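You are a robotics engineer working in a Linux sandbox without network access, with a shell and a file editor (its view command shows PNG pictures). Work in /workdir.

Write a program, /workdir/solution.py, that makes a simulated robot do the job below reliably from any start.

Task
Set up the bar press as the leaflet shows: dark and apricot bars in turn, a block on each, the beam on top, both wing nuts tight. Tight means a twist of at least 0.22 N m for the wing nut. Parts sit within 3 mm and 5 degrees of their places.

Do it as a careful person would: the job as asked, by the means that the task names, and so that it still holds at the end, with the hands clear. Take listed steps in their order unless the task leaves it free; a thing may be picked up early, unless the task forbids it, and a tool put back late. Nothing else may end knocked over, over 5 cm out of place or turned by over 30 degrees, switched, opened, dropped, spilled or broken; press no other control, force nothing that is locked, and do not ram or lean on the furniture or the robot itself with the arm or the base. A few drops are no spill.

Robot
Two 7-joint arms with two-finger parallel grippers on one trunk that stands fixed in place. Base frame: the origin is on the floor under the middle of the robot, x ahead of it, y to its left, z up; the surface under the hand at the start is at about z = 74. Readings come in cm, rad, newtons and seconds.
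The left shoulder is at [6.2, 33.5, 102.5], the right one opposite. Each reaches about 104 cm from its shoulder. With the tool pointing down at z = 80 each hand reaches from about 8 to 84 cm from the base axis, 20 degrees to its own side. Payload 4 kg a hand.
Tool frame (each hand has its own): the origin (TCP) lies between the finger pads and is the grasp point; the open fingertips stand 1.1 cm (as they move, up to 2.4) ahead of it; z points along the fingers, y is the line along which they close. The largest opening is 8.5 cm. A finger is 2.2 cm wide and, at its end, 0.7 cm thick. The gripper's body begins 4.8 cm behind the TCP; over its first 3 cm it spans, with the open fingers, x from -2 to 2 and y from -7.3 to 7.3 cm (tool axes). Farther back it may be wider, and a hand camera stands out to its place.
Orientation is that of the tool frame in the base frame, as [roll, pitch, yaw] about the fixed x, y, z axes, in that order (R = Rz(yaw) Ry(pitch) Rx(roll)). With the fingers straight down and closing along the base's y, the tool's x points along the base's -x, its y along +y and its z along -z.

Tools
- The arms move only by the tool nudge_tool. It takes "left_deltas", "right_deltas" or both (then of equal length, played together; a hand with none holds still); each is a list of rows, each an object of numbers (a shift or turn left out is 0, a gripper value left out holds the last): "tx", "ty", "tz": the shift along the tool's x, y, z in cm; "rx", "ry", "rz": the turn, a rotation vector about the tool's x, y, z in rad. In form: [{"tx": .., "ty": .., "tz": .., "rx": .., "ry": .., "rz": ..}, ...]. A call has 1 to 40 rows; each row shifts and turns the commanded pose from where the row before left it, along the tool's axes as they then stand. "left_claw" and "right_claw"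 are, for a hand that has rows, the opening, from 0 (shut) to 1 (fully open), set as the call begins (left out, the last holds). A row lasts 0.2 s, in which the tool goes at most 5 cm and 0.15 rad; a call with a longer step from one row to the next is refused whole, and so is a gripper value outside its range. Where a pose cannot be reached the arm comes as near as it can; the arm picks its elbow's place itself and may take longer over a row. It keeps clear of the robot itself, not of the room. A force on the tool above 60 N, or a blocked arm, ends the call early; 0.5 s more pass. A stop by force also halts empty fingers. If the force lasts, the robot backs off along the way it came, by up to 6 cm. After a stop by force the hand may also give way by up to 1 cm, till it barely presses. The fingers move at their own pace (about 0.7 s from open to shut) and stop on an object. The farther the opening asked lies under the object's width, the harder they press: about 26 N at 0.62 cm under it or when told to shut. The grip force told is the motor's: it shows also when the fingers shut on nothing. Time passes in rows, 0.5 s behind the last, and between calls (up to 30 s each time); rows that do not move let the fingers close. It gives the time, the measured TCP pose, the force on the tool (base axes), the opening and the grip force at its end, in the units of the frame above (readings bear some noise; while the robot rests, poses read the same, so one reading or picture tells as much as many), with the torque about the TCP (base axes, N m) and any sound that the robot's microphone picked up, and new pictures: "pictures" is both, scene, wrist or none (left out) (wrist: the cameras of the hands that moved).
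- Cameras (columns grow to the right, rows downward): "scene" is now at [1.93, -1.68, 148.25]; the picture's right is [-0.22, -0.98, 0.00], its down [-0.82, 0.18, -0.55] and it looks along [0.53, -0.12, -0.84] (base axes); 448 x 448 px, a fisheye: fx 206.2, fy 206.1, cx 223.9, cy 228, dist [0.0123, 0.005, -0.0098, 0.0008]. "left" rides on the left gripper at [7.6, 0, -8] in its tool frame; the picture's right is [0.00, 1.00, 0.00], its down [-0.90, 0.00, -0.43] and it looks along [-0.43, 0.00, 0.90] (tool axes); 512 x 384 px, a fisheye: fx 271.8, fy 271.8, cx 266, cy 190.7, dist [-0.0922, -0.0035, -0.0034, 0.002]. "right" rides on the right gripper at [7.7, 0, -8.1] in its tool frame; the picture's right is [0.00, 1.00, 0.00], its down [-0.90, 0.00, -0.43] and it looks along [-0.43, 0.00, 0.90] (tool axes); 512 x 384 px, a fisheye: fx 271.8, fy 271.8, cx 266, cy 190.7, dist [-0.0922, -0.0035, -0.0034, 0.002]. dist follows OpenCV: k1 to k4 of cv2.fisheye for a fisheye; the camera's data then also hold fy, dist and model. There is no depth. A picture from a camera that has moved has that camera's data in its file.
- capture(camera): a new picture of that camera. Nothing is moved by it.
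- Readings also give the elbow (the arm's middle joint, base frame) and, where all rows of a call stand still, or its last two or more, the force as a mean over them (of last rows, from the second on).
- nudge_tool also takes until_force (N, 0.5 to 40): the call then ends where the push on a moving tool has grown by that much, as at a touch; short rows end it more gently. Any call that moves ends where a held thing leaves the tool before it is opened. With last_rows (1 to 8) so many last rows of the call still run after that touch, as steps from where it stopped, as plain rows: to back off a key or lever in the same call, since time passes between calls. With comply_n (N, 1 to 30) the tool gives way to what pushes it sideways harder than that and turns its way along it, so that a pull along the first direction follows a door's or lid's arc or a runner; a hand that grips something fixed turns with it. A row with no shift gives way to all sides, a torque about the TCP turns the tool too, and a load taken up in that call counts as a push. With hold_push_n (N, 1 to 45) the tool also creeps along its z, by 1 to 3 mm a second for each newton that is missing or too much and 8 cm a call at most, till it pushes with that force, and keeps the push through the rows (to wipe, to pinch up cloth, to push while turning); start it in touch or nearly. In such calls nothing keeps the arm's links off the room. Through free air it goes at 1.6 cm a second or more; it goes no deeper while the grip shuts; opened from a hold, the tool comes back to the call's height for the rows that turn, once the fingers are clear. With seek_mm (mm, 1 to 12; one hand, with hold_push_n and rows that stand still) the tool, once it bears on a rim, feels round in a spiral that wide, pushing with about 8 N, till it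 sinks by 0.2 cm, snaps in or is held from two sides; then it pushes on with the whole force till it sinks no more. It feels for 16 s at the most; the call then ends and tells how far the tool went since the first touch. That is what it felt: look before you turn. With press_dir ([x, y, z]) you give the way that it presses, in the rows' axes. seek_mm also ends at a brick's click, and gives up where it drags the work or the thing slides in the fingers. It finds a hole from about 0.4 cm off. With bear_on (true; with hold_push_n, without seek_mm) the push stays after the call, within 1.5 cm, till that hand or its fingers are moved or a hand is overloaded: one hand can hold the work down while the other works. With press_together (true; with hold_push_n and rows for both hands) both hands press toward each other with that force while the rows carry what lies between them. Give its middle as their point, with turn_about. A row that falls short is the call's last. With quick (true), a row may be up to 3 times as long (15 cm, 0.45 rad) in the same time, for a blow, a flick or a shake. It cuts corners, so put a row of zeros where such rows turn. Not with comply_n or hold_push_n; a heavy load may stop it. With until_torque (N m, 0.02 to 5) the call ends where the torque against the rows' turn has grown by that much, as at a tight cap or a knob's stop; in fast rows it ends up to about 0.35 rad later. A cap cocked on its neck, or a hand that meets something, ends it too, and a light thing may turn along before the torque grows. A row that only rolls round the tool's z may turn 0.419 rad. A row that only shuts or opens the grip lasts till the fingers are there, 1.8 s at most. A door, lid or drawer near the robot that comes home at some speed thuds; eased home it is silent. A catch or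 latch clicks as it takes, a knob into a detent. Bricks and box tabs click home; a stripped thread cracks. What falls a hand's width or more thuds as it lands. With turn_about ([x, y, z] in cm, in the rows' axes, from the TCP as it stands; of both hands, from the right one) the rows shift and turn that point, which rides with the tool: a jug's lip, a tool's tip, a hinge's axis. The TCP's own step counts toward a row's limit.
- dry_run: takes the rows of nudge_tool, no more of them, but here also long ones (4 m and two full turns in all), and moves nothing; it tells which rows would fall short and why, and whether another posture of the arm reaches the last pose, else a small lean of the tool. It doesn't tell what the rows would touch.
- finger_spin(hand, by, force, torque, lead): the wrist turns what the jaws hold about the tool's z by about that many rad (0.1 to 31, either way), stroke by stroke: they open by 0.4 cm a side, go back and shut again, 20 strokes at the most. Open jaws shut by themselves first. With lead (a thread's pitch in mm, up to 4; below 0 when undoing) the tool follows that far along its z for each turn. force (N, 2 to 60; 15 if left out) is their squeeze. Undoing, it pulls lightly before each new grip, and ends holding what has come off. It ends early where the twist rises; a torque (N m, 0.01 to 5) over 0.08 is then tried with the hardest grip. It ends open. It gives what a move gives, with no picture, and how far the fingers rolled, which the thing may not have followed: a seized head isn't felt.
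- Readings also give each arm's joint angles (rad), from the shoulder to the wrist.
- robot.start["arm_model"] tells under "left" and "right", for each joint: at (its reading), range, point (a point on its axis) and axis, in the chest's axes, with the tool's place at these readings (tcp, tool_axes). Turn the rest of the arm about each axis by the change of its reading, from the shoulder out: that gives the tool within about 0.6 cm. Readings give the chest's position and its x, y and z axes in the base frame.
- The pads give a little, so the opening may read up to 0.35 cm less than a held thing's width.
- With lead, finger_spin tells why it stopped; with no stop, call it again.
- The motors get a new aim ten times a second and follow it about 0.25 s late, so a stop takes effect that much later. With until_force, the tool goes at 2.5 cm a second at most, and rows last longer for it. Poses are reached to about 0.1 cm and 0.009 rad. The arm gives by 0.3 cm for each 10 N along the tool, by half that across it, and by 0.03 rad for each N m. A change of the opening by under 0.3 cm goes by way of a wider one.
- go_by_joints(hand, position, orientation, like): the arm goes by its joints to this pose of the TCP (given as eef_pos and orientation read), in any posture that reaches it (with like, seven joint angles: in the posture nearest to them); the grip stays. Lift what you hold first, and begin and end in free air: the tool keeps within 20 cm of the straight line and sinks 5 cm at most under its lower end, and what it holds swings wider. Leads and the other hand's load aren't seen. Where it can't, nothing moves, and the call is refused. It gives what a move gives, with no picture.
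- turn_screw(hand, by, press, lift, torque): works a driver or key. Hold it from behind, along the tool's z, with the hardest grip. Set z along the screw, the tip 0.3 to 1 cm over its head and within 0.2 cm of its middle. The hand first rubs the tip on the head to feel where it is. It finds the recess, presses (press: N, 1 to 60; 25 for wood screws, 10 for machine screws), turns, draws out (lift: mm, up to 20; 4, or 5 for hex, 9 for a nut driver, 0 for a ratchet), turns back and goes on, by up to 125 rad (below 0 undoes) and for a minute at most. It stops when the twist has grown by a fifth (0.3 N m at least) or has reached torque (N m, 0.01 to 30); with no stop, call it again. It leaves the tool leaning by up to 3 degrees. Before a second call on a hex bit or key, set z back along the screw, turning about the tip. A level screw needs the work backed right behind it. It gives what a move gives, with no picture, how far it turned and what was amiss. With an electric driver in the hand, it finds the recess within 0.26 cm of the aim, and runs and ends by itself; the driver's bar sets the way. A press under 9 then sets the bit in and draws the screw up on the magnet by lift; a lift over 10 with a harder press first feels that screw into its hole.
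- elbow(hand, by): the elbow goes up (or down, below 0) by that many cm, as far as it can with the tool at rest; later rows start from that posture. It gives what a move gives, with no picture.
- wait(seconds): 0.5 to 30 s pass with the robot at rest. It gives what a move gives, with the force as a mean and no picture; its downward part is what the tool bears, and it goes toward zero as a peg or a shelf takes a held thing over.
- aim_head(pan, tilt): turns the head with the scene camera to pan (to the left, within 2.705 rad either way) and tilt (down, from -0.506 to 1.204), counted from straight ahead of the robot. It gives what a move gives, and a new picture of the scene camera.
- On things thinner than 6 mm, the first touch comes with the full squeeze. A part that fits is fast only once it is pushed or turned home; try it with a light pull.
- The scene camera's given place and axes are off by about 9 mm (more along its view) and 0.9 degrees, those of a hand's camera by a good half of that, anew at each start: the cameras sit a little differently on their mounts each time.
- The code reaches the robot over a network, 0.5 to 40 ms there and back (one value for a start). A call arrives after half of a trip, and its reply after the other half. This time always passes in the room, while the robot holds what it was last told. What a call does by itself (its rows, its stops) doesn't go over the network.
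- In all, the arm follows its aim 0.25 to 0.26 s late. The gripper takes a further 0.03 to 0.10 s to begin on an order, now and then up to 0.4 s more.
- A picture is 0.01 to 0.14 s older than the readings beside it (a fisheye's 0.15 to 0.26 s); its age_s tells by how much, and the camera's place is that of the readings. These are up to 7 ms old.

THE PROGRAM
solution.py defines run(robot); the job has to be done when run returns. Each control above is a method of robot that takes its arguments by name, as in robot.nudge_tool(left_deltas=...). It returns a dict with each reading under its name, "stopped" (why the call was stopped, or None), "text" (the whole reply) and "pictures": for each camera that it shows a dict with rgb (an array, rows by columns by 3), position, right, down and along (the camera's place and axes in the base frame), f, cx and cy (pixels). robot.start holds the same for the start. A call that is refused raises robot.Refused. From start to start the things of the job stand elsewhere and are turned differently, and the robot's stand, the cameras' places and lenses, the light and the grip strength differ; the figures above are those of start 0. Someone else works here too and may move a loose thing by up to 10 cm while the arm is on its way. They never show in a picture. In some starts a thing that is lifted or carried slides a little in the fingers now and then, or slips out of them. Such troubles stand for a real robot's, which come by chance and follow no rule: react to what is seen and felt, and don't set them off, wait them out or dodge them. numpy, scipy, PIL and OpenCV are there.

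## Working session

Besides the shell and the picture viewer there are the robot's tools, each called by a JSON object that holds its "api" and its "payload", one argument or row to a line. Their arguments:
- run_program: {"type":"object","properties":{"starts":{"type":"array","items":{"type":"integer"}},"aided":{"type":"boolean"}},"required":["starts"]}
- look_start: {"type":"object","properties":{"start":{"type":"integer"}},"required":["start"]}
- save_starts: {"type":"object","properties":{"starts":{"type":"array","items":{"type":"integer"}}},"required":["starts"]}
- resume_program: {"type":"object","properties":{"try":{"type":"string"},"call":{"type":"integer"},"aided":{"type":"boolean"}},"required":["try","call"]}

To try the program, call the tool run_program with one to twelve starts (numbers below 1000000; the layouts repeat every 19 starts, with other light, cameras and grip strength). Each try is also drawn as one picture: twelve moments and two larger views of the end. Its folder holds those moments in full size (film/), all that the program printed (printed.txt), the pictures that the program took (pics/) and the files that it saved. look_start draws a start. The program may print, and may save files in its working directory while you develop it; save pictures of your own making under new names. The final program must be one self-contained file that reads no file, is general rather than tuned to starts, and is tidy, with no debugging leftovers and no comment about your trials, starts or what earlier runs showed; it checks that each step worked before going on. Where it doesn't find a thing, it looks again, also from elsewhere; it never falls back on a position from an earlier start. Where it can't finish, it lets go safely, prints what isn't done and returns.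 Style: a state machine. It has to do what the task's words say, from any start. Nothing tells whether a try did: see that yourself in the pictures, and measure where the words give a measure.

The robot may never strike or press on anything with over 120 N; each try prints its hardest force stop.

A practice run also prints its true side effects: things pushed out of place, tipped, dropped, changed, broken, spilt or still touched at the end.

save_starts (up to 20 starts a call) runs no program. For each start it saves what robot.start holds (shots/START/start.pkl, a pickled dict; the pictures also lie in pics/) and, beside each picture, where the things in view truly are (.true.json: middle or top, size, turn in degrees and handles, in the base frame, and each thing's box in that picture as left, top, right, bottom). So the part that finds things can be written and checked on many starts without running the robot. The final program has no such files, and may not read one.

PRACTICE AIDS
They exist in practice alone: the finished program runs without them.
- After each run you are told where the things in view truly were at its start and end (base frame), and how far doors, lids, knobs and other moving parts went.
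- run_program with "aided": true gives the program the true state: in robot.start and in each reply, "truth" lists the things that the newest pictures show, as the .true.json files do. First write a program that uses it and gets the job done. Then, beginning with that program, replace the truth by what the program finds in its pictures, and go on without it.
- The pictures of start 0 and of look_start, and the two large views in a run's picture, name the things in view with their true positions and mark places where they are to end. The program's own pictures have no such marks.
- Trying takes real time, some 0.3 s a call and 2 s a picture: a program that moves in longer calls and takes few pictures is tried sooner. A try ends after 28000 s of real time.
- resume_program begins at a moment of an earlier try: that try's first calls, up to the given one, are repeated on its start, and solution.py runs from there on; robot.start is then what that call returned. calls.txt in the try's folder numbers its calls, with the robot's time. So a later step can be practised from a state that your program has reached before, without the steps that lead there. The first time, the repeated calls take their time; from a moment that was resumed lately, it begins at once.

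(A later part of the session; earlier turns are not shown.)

```bash
cd /workdir; cat src/d_arms.py src/e_find.py
```

```text
# ---------------------------------------------------------------- arms

class Setback(Exception):
    """A step did not work out; the text says how."""


class Kinematics:
    """One arm with its elbow on top, to tell beforehand which poses it reaches."""

    UPPER_ARM, FOREARM, WRIST_TO_TCP = 42.1, 31.4, 31.0

    def __init__(self, start, hand):
        model = start["arm_model"][hand]
        chest = shift(*start["chest position"])
        chest[:3, :3] = np.array(start["chest axes"]).T
        self.limits = np.array(model["range"])
        self.shoulder = apply(chest, [*model["point"][0][:2], model["point"][1][2]])
        self.sense = np.sign(model["axis"][0][2])

    def wrist(self, pose):
        """The wrist as seen from the shoulder."""
        return pose[:3, 3] - self.WRIST_TO_TCP * pose[:3, 2] - self.shoulder

    def bearing(self, pose):
        x, y, _ = self.wrist(pose)
        return np.arctan2(y, x)

    def posture(self, pose):
        """The seven joint angles for a pose; the arm is stretched out if the pose is too far."""
        wrist, upper, fore = self.wrist(pose), self.UPPER_ARM, self.FOREARM
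        bend = np.arccos(np.clip((wrist @ wrist - upper ** 2 - fore ** 2) / (2 * upper * fore), -1, 1))
        lean = np.arctan2(np.hypot(*wrist[:2]), wrist[2]) - np.arctan2(fore * np.sin(bend), upper + fore * np.cos(bend))
        hand = inverse(turn(z=self.bearing(pose)) @ turn(y=lean + bend)) @ pose @ HALF_TURN
        twist, flex, roll = np.arctan2(hand[1, 2], hand[0, 2]), np.arccos(hand[2, 2]), np.arctan2(hand[2, 1], -hand[2, 0])
        return np.array([self.sense * self.bearing(pose), lean, 0, bend, -self.sense * twist, flex, -self.sense * roll])

    def spare(self, pose):
        """How much room the joints have left at the pose, in rad; below zero if it is too little."""
        joints = self.posture(pose)
        low = np.maximum(self.limits[:, 0] + 0.2, (-2.0, -9, -9, -9, -1.7, 0.2, -9))
        high = np.minimum(self.limits[:, 1] - (0, 0.2, 0, 0.05, 0, 0.1, 0.2), (2.0, 9, 9, 9, 1.7, 9, 9))
        return min((joints - low).min(), (high - joints).min())

    def within_reach(self, pose):
        """The pose, drawn level toward the shoulder as far as is needed to reach it easily."""
        wrist = self.wrist(pose)
        excess = np.hypot(*wrist[:2]) - np.sqrt(72.0 ** 2 - wrist[2] ** 2)
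        return shift(*-max(excess, 0) * unit(wrist[:2])) @ pose


def tool_pose(position, yaw, pitch=0.0):
    """Fingers down with the camera toward `yaw`; a pitch above zero lifts the camera's view."""
    return shift(*position) @ turn(z=yaw + np.pi) @ turn(y=-pitch) @ FINGERS_DOWN


def view_pose(target, distance, yaw, slant=0.0):
    """The tool pose whose camera sees the target, clear of the fingers, `slant` off the vertical."""
    pose = tool_pose((0, 0, 0), yaw, slant - 0.26)
    pose[:3, 3] = target - apply(pose, (7.6 - 0.26 * distance, 0, 0.966 * distance - 8))
    return pose


class Arms:
    """The robot's two arms and hand cameras, with the newest readings."""

    MAX_ROWS = 40

    def __init__(self, robot):
        self.robot, self.reading = robot, dict(robot.start)
        self.kinematics = {hand: Kinematics(robot.start, hand) for hand in HANDS}
        self.mounts = {hand: inverse(self.pose(hand)) @ camera_pose(robot.start["pictures"][hand]) for hand in HANDS}

    def call(self, tool, **arguments):
        try:
            reply = getattr(self.robot, tool)(**arguments)
        except self.robot.Refused as refusal:
            raise Setback(f"{tool} was refused: {refusal}") from None
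        self.reading.update(reply)
        return reply

    def pose(self, hand):
        pose = shift(*self.reading[f"{hand}_eef_pos"])
        pose[:3, :3] = Rotation.from_euler("xyz", self.reading[f"{hand}_orientation"]).as_matrix()
        return pose

    def joints(self, hand):
        return np.array(self.reading[f"{hand}_joint angles"])

    def opening(self, hand):
        return self.reading[f"{hand}_grip_width"]

    def force(self, hand):
        return np.array(self.reading[f"{hand}_wrist_force"])

    def torque(self, hand):
        return np.array(self.reading[f"{hand}_ft_torque"])

    def wait(self, seconds=0.5):
        self.call("wait", seconds=seconds)

    def look(self, *hands):
        """A picture from each of these hands, once the arms are at rest."""
        self.wait()
        return [View(self.robot.capture(camera=hand)["pictures"][hand], hand, self.pose(hand),
                     self.opening(hand), self.mounts) for hand in hands]

    def leg(self, hand, start, goal, speed):
        """Poses from start to goal, a row apart. The hand rolls the way round that its last joint allows."""
        arm = self.kinematics[hand]
        roll = wrap(heading(goal) - heading(start))
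        if abs(roll) > 0.3:
            last_joint = self.joints(hand)[6] + arm.sense * (
                wrap(heading(start) - heading(self.pose(hand))) + roll - arm.bearing(goal) + arm.bearing(self.pose(hand)))
            roll -= arm.sense * 2 * np.pi * np.round(last_joint / (2 * np.pi))
        tilt = rotation_vector(inverse(turn(z=roll) @ start) @ goal)
        travel = goal[:3, 3] - start[:3, 3]
        swing = np.linalg.norm(tilt) + abs(roll)
        count = int(np.ceil(max(np.linalg.norm(travel) / speed, swing / min(0.14, 0.07 * speed), 1)))
        ramp = np.minimum(np.arange(1, count + 4), np.arange(count + 3, 0, -1)).clip(max=3) if count > 2 else np.ones(count)
        poses = []
        for share in np.cumsum(ramp) / ramp.sum():
            pose = turn(z=share * roll) @ start @ turn(*share * tilt)
            pose[:3, 3] = start[:3, 3] + share * travel
            poses.append(pose)
        return poses

    @staticmethod
    def row(step):
        values = np.r_[step[:3, 3], rotation_vector(step)]
        return dict(zip(("tx", "ty", "tz", "rx", "ry", "rz"), values.tolist()))

    def nudge(self, rows, **options):
        """Plays the rows of each hand; tells why the robot stopped early, or None."""
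        count = max(map(len, rows.values()))
        for first in range(0, count, self.MAX_ROWS):
            chunk = {f"{hand}_deltas": (steps + [{}] * count)[first:min(first + self.MAX_ROWS, count)]
                     for hand, steps in rows.items()}
            stopped = self.call("nudge_tool", **chunk, **options)["stopped"]
            if stopped:
                return stopped
        return None

    def move(self, routes, speed=4.5, **options):
        """Takes each hand along its list of poses, `speed` cm a row."""
        rows = {}
        for hand, route in routes.items():
            poses = [self.pose(hand)]
            for goal in route:
                poses += self.leg(hand, poses[-1], goal, speed)
            rows[hand] = [self.row(inverse(a) @ b) for a, b in zip(poses, poses[1:])]
        return self.nudge(rows, **options)

    def take_posture(self, hand, goal):
        """Goes to a pose in free air by the joints, which puts the elbow on top."""
        self.call("go_by_joints", hand=hand, position=goal[:3, 3].tolist(),
                  orientation=Rotation.from_matrix(goal[:3, :3]).as_euler("xyz").tolist(),
                  like=self.kinematics[hand].posture(goal).tolist())

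    def settle(self, hand, goal, tip):
        """Goes to a pose close by, exactly for the point `tip` of the tool frame. Tells whether the way was free.

        The arm ignores tiny steps, so each correction rides on a larger one.
        """
        if self.move({hand: [goal]}, speed=0.5, until_force=4):
            return False
        for gain in (0.8, 0.6, 0.6, 0.6):
            error = rotation_vector(inverse(self.pose(hand)) @ goal)
            if abs(error[2]) < 0.003 and np.linalg.norm(error) < 0.01:
                break
            self.nudge({hand: [self.row(turn(z=0.025)), self.row(turn(z=-0.025) @ turn(*gain * error))]}, until_force=4)
        for gain in (0.9, 0.7, 0.7, 0.7):
            error = apply(goal, tip) - apply(self.pose(hand), tip)
            if np.linalg.norm(error * (1, 1, 0.3)) < 0.03:
                break
            rows = self.steps(hand, gain * error + (0, 0, 0.4), 1) + self.steps(hand, (0, 0, -0.4), 0.2)
            if self.nudge({hand: rows}, until_force=4):
                return False
        return True

    def roll(self, hand, angle, step=0.4, **options):
        """Rolls the hand about its own axis, clockwise as seen from the wrist."""
        count = max(1, int(np.ceil(abs(angle) / step)))
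        return self.nudge({hand: [{"rz": angle / count}] * count}, **options)

    def rolled(self, hand):
        """How far the last joint is rolled clockwise from the middle of its range."""
        return -self.kinematics[hand].sense * self.joints(hand)[6]

    def steps(self, hand, travel, length):
        """Rows of up to that length that shift the hand by a vector."""
        count = max(1, int(np.ceil(np.linalg.norm(travel) / length - 1e-6)))
        return [self.row(shift(*np.array(travel) @ self.pose(hand)[:3, :3] / count))] * count

    def set_opening(self, hand, opening):
        self.nudge({hand: [{}]}, **claw(hand, opening))

    def body(self, hand):
        """The hand as a thing that is in the way."""
        return Thing(hand, hand_shape(round(self.opening(hand), 1)), self.pose(hand))


def claw(hand, opening):
    return {} if opening is None else {f"{hand}_claw": float(np.clip(opening / FULL_OPENING, 0, 1))}


def other_hand(hand):
    return HANDS[1 - HANDS.index(hand)]
# ---------------------------------------------------------------- finding things

@dataclass
class Kind:
    """How to find one kind of thing: it shows as `stencil` in `colour` on the plan at height `level`.

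    `rests` are the poses it may have, from that spot of the plan; `spread` tells how far it may be off them.
    """
    shape: Shape
    colour: object
    outline: object
    level: float
    stencil: list
    rests: list
    yaws: tuple = (0, 180)
    least_match: float = 0.45


def patch(length, width, margin=1.0):
    """The stencil of a rectangle with these half sizes that stands out from what is around it."""
    sides = [box(length, (s * (width + 0.3), s * (width + 0.3 + margin)), 1) for s in (-1, 1)]
    ends = [box((s * (length + 0.3), s * (length + 0.3 + margin)), width, 1) for s in (-1, 1)]
    return [(1, [box(length, width, 1)]), (-0.6, sides), (-0.4, ends)]


def on_level(shape, attitude):
    """The pose of the shape in that attitude, over the origin and just touching its level."""
    pose = attitude @ shift(*-shape.middle)
    return shift(z=-lowest(shape, pose)) @ pose


def resting(shape, spread, *rolls):
    """Poses of the shape rolled by these degrees, each with the spread."""
    return [(on_level(shape, turn(x=np.radians(roll))), spread) for roll in rolls]


MAT_STENCIL = [(2 * side, [box(42, (s * 18, s * (18 - 2 * side)), 1) for s in (-1, 1)]) for side in (1, -1)]
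MAT_STENCIL += [(2 * side, [box((s * 42, s * (42 - 3 * side)), 18, 1) for s in (-1, 1)]) for side in (1, -1)]
BAR_RESTS = resting(BAR, FIXED_HEIGHT, 0, 90) + resting(BAR, PROPPED, 0, 35, -35)
BLOCK_RESTS = resting(BLOCK, FIXED_HEIGHT, 0, 90, -90, 111.8, -111.8, 180) + resting(BLOCK, PROPPED, 0, 30, -30)
NUT_RESTS = [(turn(z=yaw) @ pose, spread) for yaw in np.arange(0, np.pi, np.pi / 8)
             for pose, spread in resting(NUT, FIXED_HEIGHT, 0) + resting(NUT, ALL_FREE, 90, -90)]
GROUND = ("table", "mat", "tray")
KINDS = {
    "leaflet": Kind(LEAFLET, printed, white, 74.6, [(1, [box(21, (0.2, 4), 1)]), (-1.5, [box(21, (-2.5, -0.2), 1)])],
                    [(shift(z=0.6) @ turn(x=-np.pi / 6), FIXED_HEIGHT * 3)], (-120, -60)),
    "mat": Kind(MAT, bluish, bluish, MAT_Z, MAT_STENCIL, [(shift(z=MAT_Z - TABLE_Z), FIXED_HEIGHT)], (70, 110), 0.15),
    "tray": Kind(TRAY, white, white, 76.2, patch(12, 5.75), [(np.eye(4), FIXED_HEIGHT)], least_match=0.3),
    "base": Kind(BASE, golden, golden, 77.7, patch(12.8, 6.6), [(shift(z=BASE_HEIGHT), FIXED_HEIGHT)], least_match=0.1),
    "wall": Kind(WALL, white, None, 80.3, patch(8.8, 0.5), [(shift(z=0.5), FIXED_HEIGHT)]),
    "plate": Kind(PLATE, steel, None, 79.4, patch(4.35, 0.15, 1.2), [(shift(z=0.4), FIXED_HEIGHT)]),
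    "beam": Kind(BEAM, brown, brown, 76.6, patch(12.6, 1.4), resting(BEAM, FIXED_HEIGHT, 0) + resting(BEAM, PROPPED, 0)),
    "apricot bar": Kind(BAR, apricot, golden, 76.6, patch(3.8, 1.3), BAR_RESTS),
    "block": Kind(BLOCK, golden, golden, 76.8, patch(3.9, 1.5), BLOCK_RESTS),
    "dark bar": Kind(BAR, brown, dark, 76.6, patch(3.8, 1.3), BAR_RESTS),
    "nut": Kind(NUT, busy, None, 76.0, [(1, [box(0.8, 0.8, 1)])], NUT_RESTS, (0, 1), 0.2),
}


def on_ground(point, things):
    """The spot of the table, mat or tray under a point."""
    for name, level in (("tray", MAT_Z + 0.4), ("mat", MAT_Z)):
        if any(t.distance(np.array([[*point[:2], level - 0.1]]))[0] < 0 for t in things if t.name == name):
            return np.array([*point[:2], level])
    return np.array([*point[:2], TABLE_Z])


def best_views(views, thing, others, count=5):
    """The nearest views that show a good part of the thing."""
    points = apply(thing.pose, thing.shape.corners)
    showing = [view for view in views
               if view.sees(points).mean() > 0.3 + 0.4 * (thing.shape.high[0] < 5) and view.sees(points, others).mean() > 0.3]
    return sorted(showing, key=lambda view: np.linalg.norm(view.camera[:3, 3] - thing.middle))[:count]


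def neighbours(thing, things, reach):
    points = apply(thing.pose, wireframe(thing.shape.boxes, 3))
    return [other for other in things if other is not thing and other.name not in GROUND and other.distance(points).min() < reach]


def is_propped(thing, things):
    """Whether there is a step under the thing on which it could lean."""
    points = apply(thing.pose, thing.shape.wire)
    points[:, 2] = points[:, 2].min() + 0.6
    return any(other.distance(points).min() < 0 for other in things if other is not thing)


def refine(thing, views, things, spread):
    """Fits a thing that is roughly placed; gives the share of its edges that match."""
    kind, others = KINDS[thing.name], neighbours(thing, things, 12)
    views = best_views(views, thing, others)
    if len(views) < 2:
        return 0.0
    if kind.outline:
        fit(thing, views, (14, 9, 6, 4), spread, others, kind.outline)
    else:
        fit(thing, views, (7, 5) if thing.shape is NUT else (4,), spread, others)
    match = fit(thing, views, (3, 2, 2), spread, others)
    return match - 0.05 * (spread[3] > 0) - 0.25 * (spread is PROPPED and not is_propped(thing, things))


def turn_slots_right(wall, views):
    """The outline of a wall does not tell which side the slots are on; the dark notches on top do."""
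    notches = [(k * SLOT_PITCH, -0.3, WALL.high[2]) for k in range(-2, 3)]
    wall.pose = min(wall.pose, wall.pose @ HALF_TURN, key=lambda pose: sum(
        sample(view.likeness(white), view.project(apply(pose, notches))[None]).sum() for view in views))


def find(name, views, area, things, count):
    """Up to `count` things of a kind in the area, apart from the known things; the clearest first."""
    kind = KINDS[name]
    plan = Plan(views, area, kind.level, [t for t in things if t.name in ("leaflet", "shoulder bar")])
    yaws = np.radians(np.arange(*kind.yaws, max(1.5, 30 / kind.shape.high[0])))
    picture = plan.paint(kind.colour)
    if name == "mat":  # paint over what lies on it
        picture = cv2.morphologyEx(np.maximum(picture, np.median(picture)), cv2.MORPH_CLOSE, np.ones((65, 65)))
    answer, yaw = plan.respond(picture, kind.stencil, yaws)
    found, taken = [], things
    for _ in range(count + 8):
        for thing in taken:
            near = answer > 0.1
            if thing.name == name or thing.name not in (*GROUND, "rack") and name not in GROUND:
                answer[near] *= thing.distance(plan.points[near], plumb=True) > 1.2
        peak = np.unravel_index(answer.argmax(), answer.shape)
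        strength, spot = answer[peak], shift(*on_ground(plan.points[peak], things)) @ turn(z=yaw[peak])
        if strength < 0.15 or sum(score > 2 * strength + kind.least_match + 0.2 for score, _ in found) >= count:
            break
        answer[np.linalg.norm(plan.points - plan.points[peak], axis=-1) < 3] = 0
        taken = [Thing(name, kind.shape, spot @ rest) for rest, _ in kind.rests]
        matches = [refine(guess, views, things, spread) for guess, (_, spread) in zip(taken, kind.rests)]
        DEBUG.append((name, spot[:2, 3], round(float(strength), 2), np.round(matches, 2)))
        taken = [taken[np.argmax(matches)]] if max(matches) > kind.least_match else []
        found += [(max(matches) + 2 * strength, thing) for thing in taken]
    return [thing for _, thing in sorted(found, key=lambda pair: -pair[0])[:count]]


DEBUG = []
```

```bash
cd /workdir; cat src/e_locate.py src/f_grips.py src/g_cell.py
```

```text
# ---------------------------------------------------------------- finding a fallen thing

class StrangeEdges:
    """The edges in a view that no known thing accounts for."""

    def __init__(self, view, things):
        smooth = cv2.GaussianBlur(np.sqrt(view.rgb), (0, 0), 0.7) * 100
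        dx, dy = (cv2.Sobel(smooth, -1, k, 1 - k) for k in (1, 0))
        pixels = np.argwhere(cv2.Canny(dx.astype(np.int16), dy.astype(np.int16), 110, 240, L2gradient=True))[:, ::-1]
        slopes = np.stack([dx, dy], -1)[pixels[:, 1], pixels[:, 0]]
        slopes = slopes[np.arange(len(slopes)), np.linalg.norm(slopes, axis=2).argmax(1)]
        across, weight = unit(slopes), ramp(np.linalg.norm(slopes, axis=1), -200, 600)
        for thing in (thing for thing in things if len(thing.shape.points)):
            points, outward = visible_edges(view, thing, neighbours(thing, things, 4), False)
            if len(points) > 3:
                known = view.project(apply(thing.pose, points))
                normals = unit(view.project(apply(thing.pose, points + 0.01 * outward)) - known)
                distance, nearest = cKDTree(known).query(pixels, 4)
                off = np.abs(((pixels[:, None] - known[nearest]) * normals[nearest]).sum(-1))
                parallel = np.abs((across[:, None] * normals[nearest]).sum(-1)) > 0.9
                weight[((distance < 6) & (off < 1.6) & parallel).any(1)] = 0
        pixels, edges = pixels[weight > 0], np.c_[across, weight][weight > 0]
        distance, nearest = cKDTree(pixels).query(np.moveaxis(np.indices(view.rgb.shape[:2])[::-1], 0, -1))
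        self.view, self.table = view, np.dstack([distance, edges[nearest]]).astype(np.float32)

    def near(self, pixels):
        """For the nearest edge to each pixel: its distance, the way across it, and its weight."""
        column, row = (np.round(pixels[..., k]).astype(int).clip(0, self.table.shape[1 - k] - 1) for k in (0, 1))
        found = self.table[row, column]
        return found[..., 0], found[..., 1:3], found[..., 3]

    def support(self, points, tangents, tolerance):
        """How well edges in the view, within so many pixels, bear out these pieces of edges in space."""
        pixels = self.view.project(points)
        distance, across, weight = self.near(pixels)
        skew = (unit(self.view.project(points + 0.05 * tangents) - pixels) * across).sum(-1)
        return weight * np.exp(-(distance / tolerance) ** 2 - (skew / 0.3) ** 2)


def edges_in_space(pictures, points, things):
    """Those of the points on which edges from several views meet, with the edge's direction and weight at each."""
    def weights(picture, points):
        distance, _, weight = picture.near(picture.view.project(points))
        return weight * (distance < 1.5)

    points = points[sum(weights(picture, points) > 0 for picture in pictures) >= 3]
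    planes = []
    for picture in pictures:
        pixels = picture.view.project(points)
        slopes = [((picture.view.project(points + step) - pixels) * picture.near(pixels)[1]).sum(1) for step in 0.01 * np.eye(3)]
        planes.append(unit(np.transpose(slopes)) * np.sqrt(weights(picture, points) * picture.view.sees(points, things))[:, None])
    spreads, axes = np.linalg.eigh(np.einsum("vni,vnj->nij", planes, planes))
    weight = spreads.sum(1) - 40 * spreads[:, 0]
    keep = (weight > 2) & (spreads[:, 1] > 0.1)
    return points[keep], axes[keep, :, 0], weight[keep]


def frames_along(points, directions, random):
    """A pose at each point, with its x along the direction and any roll about it."""
    sideways = unit(np.cross(directions, random.normal(size=directions.shape)))
    frames = np.tile(np.eye(4), (len(points), 1, 1))
    frames[:, :3] = np.stack([directions, sideways, np.cross(directions, sideways), points], -1)
    return frames


def locate(name, views, centre, things):
    """Guesses at a thing that lies anyhow near the centre: its edges are laid at random on strange ones, and the best tries bred."""
    shape, random = KINDS[name].shape, np.random.default_rng(len(things))
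    things = [thing for thing in things if thing.distance(centre[None])[0] < 22]
    pictures = [StrangeEdges(view, things) for view in views]
    area = around(centre, 9 + shape.high[0] / 2)
    grid = np.concatenate([level_grid(area, 0.2, z).reshape(-1, 3) for z in np.arange(TABLE_Z + 0.2, FREE_AIR_Z, 0.2)])
    points, directions, weights = edges_in_space(pictures, grid, things)
    if not len(points):
        return []
    outer = np.flatnonzero((np.abs(shape.points - shape.middle) > (shape.high - shape.low) / 2 - 0.01).sum(1) >= 2) \
        if shape is WALL else np.arange(len(shape.points))

    def merit(poses, samples, tolerance):
        picks = outer[np.linspace(0, len(outer) - 1, samples).astype(int)]
        turns = poses[:, :3, :3].transpose(0, 2, 1)
        places, tangents = shape.points[picks] @ turns + poses[:, None, :3, 3], shape.tangents[picks] @ turns
        return sum(picture.support(places, tangents, tolerance) for picture in pictures).mean(1)

    def best_apart(poses, merits, count, apart):
        order = np.argsort(-merits)
        keys = np.c_[poses[:, :3, :3] @ shape.middle + poses[:, :3, 3], 2.5 * np.abs(poses[:, :3, 0]), 1.5 * np.abs(poses[:, :3, 2])]
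        _, first = np.unique(np.round(keys[order] / apart), axis=0, return_index=True)
        return poses[order[np.sort(first)[:count]]]

    seen, own = random.choice(len(points), 60000, p=weights ** 4 / (weights ** 4).sum()), random.choice(outer, 60000)
    poses = (frames_along(points[seen], directions[seen] * random.choice((-1, 1), (len(seen), 1)), random)
             @ np.linalg.inv(frames_along(shape.points[own], shape.tangents[own], random)))
    floor = (poses[:, 2, :3] @ shape.corners.T).min(1) + poses[:, 2, 3]
    poses = poses[floor > TABLE_Z - 0.5]
    poses = best_apart(poses, merit(poses, 24, 5), 600, 0.8)
    for size, count in ((0.4, 300), (0.3, 150), (0.2, 80), (0.15, 40), (0.1, 25), (0.06, 12)):
        steps = np.tile(np.eye(4), (6000, 1, 1))
        steps[:, :3, :3] = Rotation.from_rotvec(random.normal(size=(6000, 3)) * size / np.array([2, *[max(shape.high[0], 2)] * 2])).as_matrix()
        steps[:, :3, 3] = random.normal(size=(6000, 3)) * size * (1.5, 0.6, 0.6) + shape.middle - steps[:, :3, :3] @ shape.middle
        poses = np.concatenate([poses, np.resize(poses, steps.shape) @ steps])
        merits = merit(poses, 48, 1.5 + 7 * size)
        poses = best_apart(poses, merits, count, 0.8)
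    DEBUG.append(merit(poses, 200, 1.5))
    return [Thing(name, shape, pose) for pose in poses]
# ---------------------------------------------------------------- grips and places

@dataclass(eq=False)
class Grip:
    """The tool's pose in a thing's frame, the width between the pads, and how awkward the grip is.

    With a `cant`, the hand comes that much askew and the thing straightens between the closing pads.
    """
    pose: np.ndarray
    width: float
    cost: float
    cant: np.ndarray = None

    def on(self, thing):
        """The tool's pose for taking the thing."""
        return thing.pose @ (self.pose if self.cant is None else self.cant @ self.pose)

    def hand(self, gap_each_side):
        return hand_shape(self.opening(gap_each_side), self.width)

    def opening(self, gap_each_side):
        return min(self.width + 2 * gap_each_side, FULL_OPENING)


def grips(point, across, width, depths, degrees, sideways=(0,), cost=0.0):
    """Grips that close along the y of the axes `across` and come at the point from above or at an angle about that y.

    The fingertips pass the point by one of the `depths`; `sideways` shifts the point along x.
    """
    return [Grip(shift(x) @ shift(*point) @ across @ turn(z=flip) @ turn(y=np.radians(angle)) @ FINGERS_DOWN
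                 @ shift(z=depth - fingertip_reach(width)), width, cost + 1.5 * (depths[0] - depth) + 0.25 * abs(x))
            for x in sideways for flip in (0, np.pi) for angle in degrees for depth in depths]


ALONG_X, ALONG_Y, ALONG_Z = turn(z=np.pi / 2), np.eye(4), turn(x=np.pi / 2)
LEANS = (0, -7, 7, -15, 15, -25, 25, -35, 35)
ALL_ROUND = range(-180, 180, 10)
FITTING_GRIPS = {
    WALL: grips((0, 0, 3.3), ALONG_Y, 1.0, [0.75], LEANS),
    PLATE: grips((0, 0, 2.6), ALONG_Y, 0.3, [0.85, 0.5], LEANS, (0, -2.3, 2.3)),
    BAR: grips((0, 0, 1.5), ALONG_Y, 3.0, [0.6, 0.3], LEANS, (0, -1.6, 1.6)),
    BLOCK: grips((0, 0, 2.9), ALONG_Y, 1.6, [1.0, 0.5], LEANS),
    BEAM: grips((0, 0, 0.9), ALONG_Y, 2.8, [0.65, 0.3], LEANS, (0, -3, 3, -6, 6))
    + [replace(grip, cant=shift(y=1.4 * side) @ turn(x=-angle * side) @ shift(y=-1.4 * side))
       for side in (-1, 1) for angle in (0.2, 0.28) for grip in grips((0, 0, 0.9), ALONG_Y, 2.8, [0.5], [0], cost=10 * angle)],
    NUT: grips((0, 0, 0.7), ALONG_Y, 1.75, [0.45], [0]),
}
OTHER_GRIPS = {
    WALL: grips((0, 0, 2.2), ALONG_Z, 4.4, [0.3], ALL_ROUND, (0, -4, 4)),
    PLATE: grips((0, 0, 1.8), ALONG_Z, 3.6, [0.8, 0.05], ALL_ROUND, (0, -3, 3)),
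    BAR: grips((0, 0, 1), ALONG_X, 7.6, [0.5, 0.1, -0.3], ALL_ROUND, cost=0.5)
    + grips((0, 0, 1), ALONG_Y, 3.0, [0.5, 0.1, -0.3, -0.5], ALL_ROUND, (0, -2, 2))
    + grips((0, 0, 1), ALONG_Z, 2.0, [0.5, 0, -0.5], ALL_ROUND, (0, -2, 2)),
    BLOCK: grips((0, 0, 0.9), ALONG_X, 7.8, [0.5, 0.1], ALL_ROUND, cost=0.7) + grips((0, 0, 2.9), ALONG_X, 5.1, [0.5, 0.1], ALL_ROUND)
    + grips((0, 0, 1.8), ALONG_Z, 3.6, [0.5, 0.1], ALL_ROUND, cost=0.5) + grips((0, 0, 0.9), ALONG_Y, 3.1, [0.5, 0.1], ALL_ROUND, cost=0.3),
    BEAM: grips((0, 0, 0.8), ALONG_Z, 1.6, [0.6], ALL_ROUND, (0, -5, 5))
    + grips((0, 0, 1.1), ALONG_Y, 2.8, [0.3, 0], ALL_ROUND, (0, -5, 5)),
    NUT: grips((0, 0, 0.7), ALONG_Y, 1.75, [0.3], LEANS) + grips((0, 0, 1.6), ALONG_X, 4.24, [0.6], LEANS, cost=0.5)
    + [grip for cant in (-0.37, 0.37) for grip in grips((0, 0, 1.45), turn(z=cant) @ ALONG_X, 4.1, np.arange(1.0, 0.35, -0.06),
                                                        [side * angle for side in (-1, 1) for angle in range(72, 100, 4)])],
}
UPSIDE_DOWN = {shape: shift(z=shape.high[2]) @ turn(x=np.pi) for shape in (WALL, PLATE, BAR, BEAM)}


def same_poses(shape, pose):
    """All the poses in which the shape looks as it does in this one."""
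    if shape is WALL:
        return [pose, pose @ UPSIDE_DOWN[WALL] @ HALF_TURN]
    poses = [pose, pose @ HALF_TURN]
    return poses + [p @ UPSIDE_DOWN[shape] for p in poses if shape in UPSIDE_DOWN]


def right_way_up(thing):
    """The thing in the one of its like poses that is most upright."""
    return replace(thing, pose=max(same_poses(thing.shape, thing.pose), key=lambda pose: round(pose[2, 2], 3)))


@dataclass(eq=False)
class Place:
    """Where a part goes, in the base's frame. It meets the press `entry` above its seat, and is let go up to `drop` above."""
    name: str
    seat: np.ndarray
    entry: float
    drop: float = 0.0
    part: Thing = None

    @property
    def dip(self):
        return 0.44 * (self.name == "wall")

    @property
    def slant(self):
        return shift(x=-0.3) @ turn(y=0.05) if self.name == "wall" else np.eye(4)

    @property
    def probes(self):
        steps = (0, 0.06, -0.06, 0.12, -0.12, 0.18, -0.18)
        if self.name == "wall":
            return [(0, y) for y in steps]
        return sorted(itertools.product(steps, (0, 0.12, -0.12)), key=lambda probe: np.hypot(*probe))[:9]


def places():
    """The parts' places in the leaflet's order. The base's x points to the robot's left."""
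    across, cells = turn(z=np.pi / 2), SLOT_PITCH * np.array([1.5, 0.5, -0.5, -1.5])
    return ([Place("wall", turn(z=yaw) @ shift(0, GROOVE_Y, -GROOVE_DEPTH), GROOVE_DEPTH) for yaw in (0, np.pi)]
            + [Place("plate", shift(k * SLOT_PITCH) @ across, MOULD_TOP) for k in (0, 1, -1, 2, -2)]
            + [Place(name, shift(x) @ across, MOULD_TOP, 3.0) for name, x in zip(["dark bar", "apricot bar"] * 2, cells)]
            + [Place("block", shift(x, 0, 2.0) @ across, MOULD_TOP - 2.0) for x in cells]
            + [Place("beam", shift(z=SHOULDER_TOP), STUD_TOP - SHOULDER_TOP)]
            + [Place("nut", shift(x, 0, SHOULDER_TOP + 1.6), STUD_TOP - SHOULDER_TOP - 1.6) for x in (-STUD_X, STUD_X)])


@dataclass
class Transfer:
    """A way to carry a thing: the hand, its grip, and the pose in which the thing is let go, and the state that takes it there."""
    thing: Thing
    hand: str
    grip: Grip
    goal: np.ndarray
    cost: float
    then: object = None
# ---------------------------------------------------------------- moving about the table

PARKS = {"left": tool_pose((32, 48, 104), 0.5), "right": tool_pose((32, -48, 104), -0.5)}
FREE_AIR_Z = 87.5
MEETING_POINT = (42, 0, 95)
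HAND_GAP = 0.6
THREE_SIDES = ((1.9, 0.5), (0, 0.15), (-1.9, 0.45))
SIX_SIDES = ((2.0, 0.6), (1.0, 0.55), (0, 0.05), (0, -0.5), (-1.0, 0.55), (-2.0, 0.6))


def offering(hand, roll, lean=0.8):
    """The pose in which a hand holds its load out toward the other hand."""
    return shift(*MEETING_POINT) @ turn(x=-lean * SIDES[hand]) @ FINGERS_DOWN @ turn(z=roll)


class Cell:
    """The arms among the known things. One hand works while the other is parked."""

    def __init__(self, robot):
        self.arms = Arms(robot)
        self.things = [TABLE, SHOULDER_BAR]
        self.loads = {}
        self.busy = set(HANDS)

    def named(self, *names):
        return [thing for thing in self.things if thing.name in names]

    def is_free(self, hand, pose, margin=1.0):
        return (self.arms.kinematics[hand].spare(pose) > 0
                and clearance(hand_shape(), pose, self.things) > margin)

    def raised(self, hand, pose, floor):
        """The pose lifted until the hand and its load are above the floor."""
        lift = floor - lowest(hand_shape(1.0), pose)
        if hand in self.loads:
            lift = max(lift, floor - lowest(self.loads[hand].shape, pose @ self.loads[hand].pose))
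        return self.arms.kinematics[hand].within_reach(shift(z=lift) @ pose) if lift > 0.7 else pose

    def route(self, hand, goal):
        """Up, across and down; higher across if the leaflet is in the way."""
        start = self.arms.pose(hand)
        for floor in FREE_AIR_Z + np.array([0, 7, 14]):
            up, over = self.raised(hand, start, floor), self.raised(hand, goal, floor)
            across = self.arms.leg(hand, up, over, 4.5)
            if all(clearance(hand_shape(), pose, self.named("leaflet")) > 1 for pose in across[::2]):
                break
        return [pose for pose, end in ((up, start), (over, goal)) if pose is not end] + [goal]

    def park(self, hand):
        if hand in self.busy:
            self.go(hand, self.route(hand, PARKS[hand]))
            self.busy.remove(hand)

    def go(self, hand, route, **options):
        stopped = self.arms.move({hand: route}, **options)
        if stopped:
            raise Setback(f"the {hand} arm was stopped on its way: {stopped}")

    def travel(self, hand, goal, opening=None):
        """Takes the hand to a pose in free air, with the other hand out of the way."""
        self.park(other_hand(hand))
        self.busy.add(hand)
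        self.go(hand, self.route(hand, goal), **claw(hand, opening))
        if abs(self.arms.joints(hand)[2]) > 0.7:
            log("elbow", self.arms.joints(hand))
            self.arms.call("elbow", hand=hand, by=20)
            log("elbow", self.arms.joints(hand))
        if gap(self.arms.pose(hand), goal)[0] > 1.5:
            raise Setback(f"the {hand} arm did not get where it should")

    def look_from(self, hand, pose):
        self.travel(hand, pose, None if hand in self.loads else FULL_OPENING)
        return self.arms.look(hand)[0]

    def vantage(self, hand, target, distance, yaws, slants, sideways=0.0):
        """The first free pose that shows the target; yaws count from the way the shoulder faces it."""
        x, y, _ = target - self.arms.kinematics[hand].shoulder
        for yaw, slant, farther in itertools.product(yaws, slants, (0, 5)):
            pose = view_pose(target, distance + farther, np.arctan2(y, x) + yaw, slant) @ shift(y=sideways)
            if self.is_free(hand, pose):
                return pose
        return None

    def look_round(self, target, distance, hands=HANDS, sides=THREE_SIDES):
        """Views of a spot from several sides, each given as yaw and slant."""
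        hands = sorted(hands, key=lambda hand: np.linalg.norm(target - self.arms.kinematics[hand].shoulder))
        views = []
        for yaw, slant in sides:
            for hand in hands:
                pose = self.vantage(hand, target, distance, yaw * np.array([1, 0.7, 0.4]), slant + np.array([0, -0.2, 0.2, -0.45, 0.4]))
                if pose is not None:
                    views.append(self.look_from(hand, pose))
                    break
        return views

    def strain(self, hand, pose):
        """How awkward a pose is for the arm; infinite if it is out of reach."""
        spare, lean = self.arms.kinematics[hand].spare(pose), np.arccos(min(1, -pose[2, 2]))
        return lean + lean ** 2 + 2 * max(0, 0.4 - spare) if spare > 0 else np.inf

    def holds(self, thing, choices, hands=HANDS):
        """The hands and grips that reach the thing, each with its cost; the easiest come first."""
        found = []
        for grip in choices:
            tool = grip.on(thing)
            if tool[2, 2] < -0.4 and lowest(grip.hand(0.45), tool) > TABLE_Z - 0.1:
                found += [(hand, grip, grip.cost + self.strain(hand, tool)) for hand in hands]
        return sorted((hold for hold in found if hold[2] < np.inf), key=lambda hold: hold[2])

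    def has_room(self, thing, grip, giver=None):
        """Whether the open hand fits round the thing, also beside a hand that gives it."""
        hand, tool = grip.hand(0.45), grip.on(thing)
        return (clearance(hand, shift(z=0.1) @ tool, self.things) > 0.1
                and (giver is None or clearance(hand, tool, [giver]) > HAND_GAP))

    def plan(self, thing, goals, choices, giver=None, rise=3.0, drop=0.0):
        """The easiest transfer of the thing to one of the goals in which the hand touches nothing else, or None.

        The hand has to reach `rise` above the goal, and may let go up to `drop` above it.
        """
        options, goals = [], np.array(goals)
        for hand, grip, cost in self.holds(thing, choices, [other_hand(giver.name)] if giver else HANDS):
            ends = goals @ grip.pose
            heights = (ends[:, 2, :3] @ grip.hand(0.25).corners.T).min(1) + ends[:, 2, 3]
            options += [Transfer(thing, hand, grip, goals[k], cost + self.strain(hand, shift(z=rise) @ ends[k]))
                        for k in np.flatnonzero((ends[:, 2, 2] < -0.3) & (heights > MAT_Z + 0.1))]
        others = [other for other in self.things if other is not thing]
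        has_room = functools.cache(lambda grip: self.has_room(thing, grip, giver))
        for option in sorted((option for option in options if option.cost < np.inf), key=lambda option: option.cost):
            for height in np.arange(drop * 0.8, drop + 0.01, 0.1) if has_room(option.grip) else ():
                goal = shift(z=height) @ option.goal
                if clearance(option.grip.hand(0.25), goal @ option.grip.pose, others) > 0.1:
                    return replace(option, goal=goal)
        return None

    def free_poses(self, part):
        """Upright poses for the part on clear spots of the mat; roomy ones that both hands reach come first."""
        others = [thing for thing in self.things if thing.name not in ("table", "mat") and thing is not part]
        spots = apply(self.named("mat")[0].pose, level_grid(((-37.5, 37.5), (-13.5, 13.5)), 3, 0).reshape(-1, 3))
        room = np.min([thing.distance(spots, plumb=True) for thing in others], axis=0).clip(max=9)
        reaches = [np.linalg.norm((spots - arm.shoulder)[:, :2], axis=1) for arm in self.arms.kinematics.values()]
        awkward = sum(np.maximum(np.abs(reach - 48) - 12, 0) for reach in reaches)
        for index in np.argsort(0.3 * awkward - room)[:60]:
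            for yaw in np.arange(0, np.pi, np.pi / 6):
                pose = shift(*spots[index]) @ turn(z=yaw)
                if clearance(part.shape, pose, others) > 2:
                    yield pose

    def feel(self, hand, travel, force, step=0.4):
        """Moves the hand by a vector, `step` cm a row, till it meets that force. Tells whether it did."""
        return self.arms.nudge({hand: self.arms.steps(hand, travel, step)}, until_force=force) is not None
```

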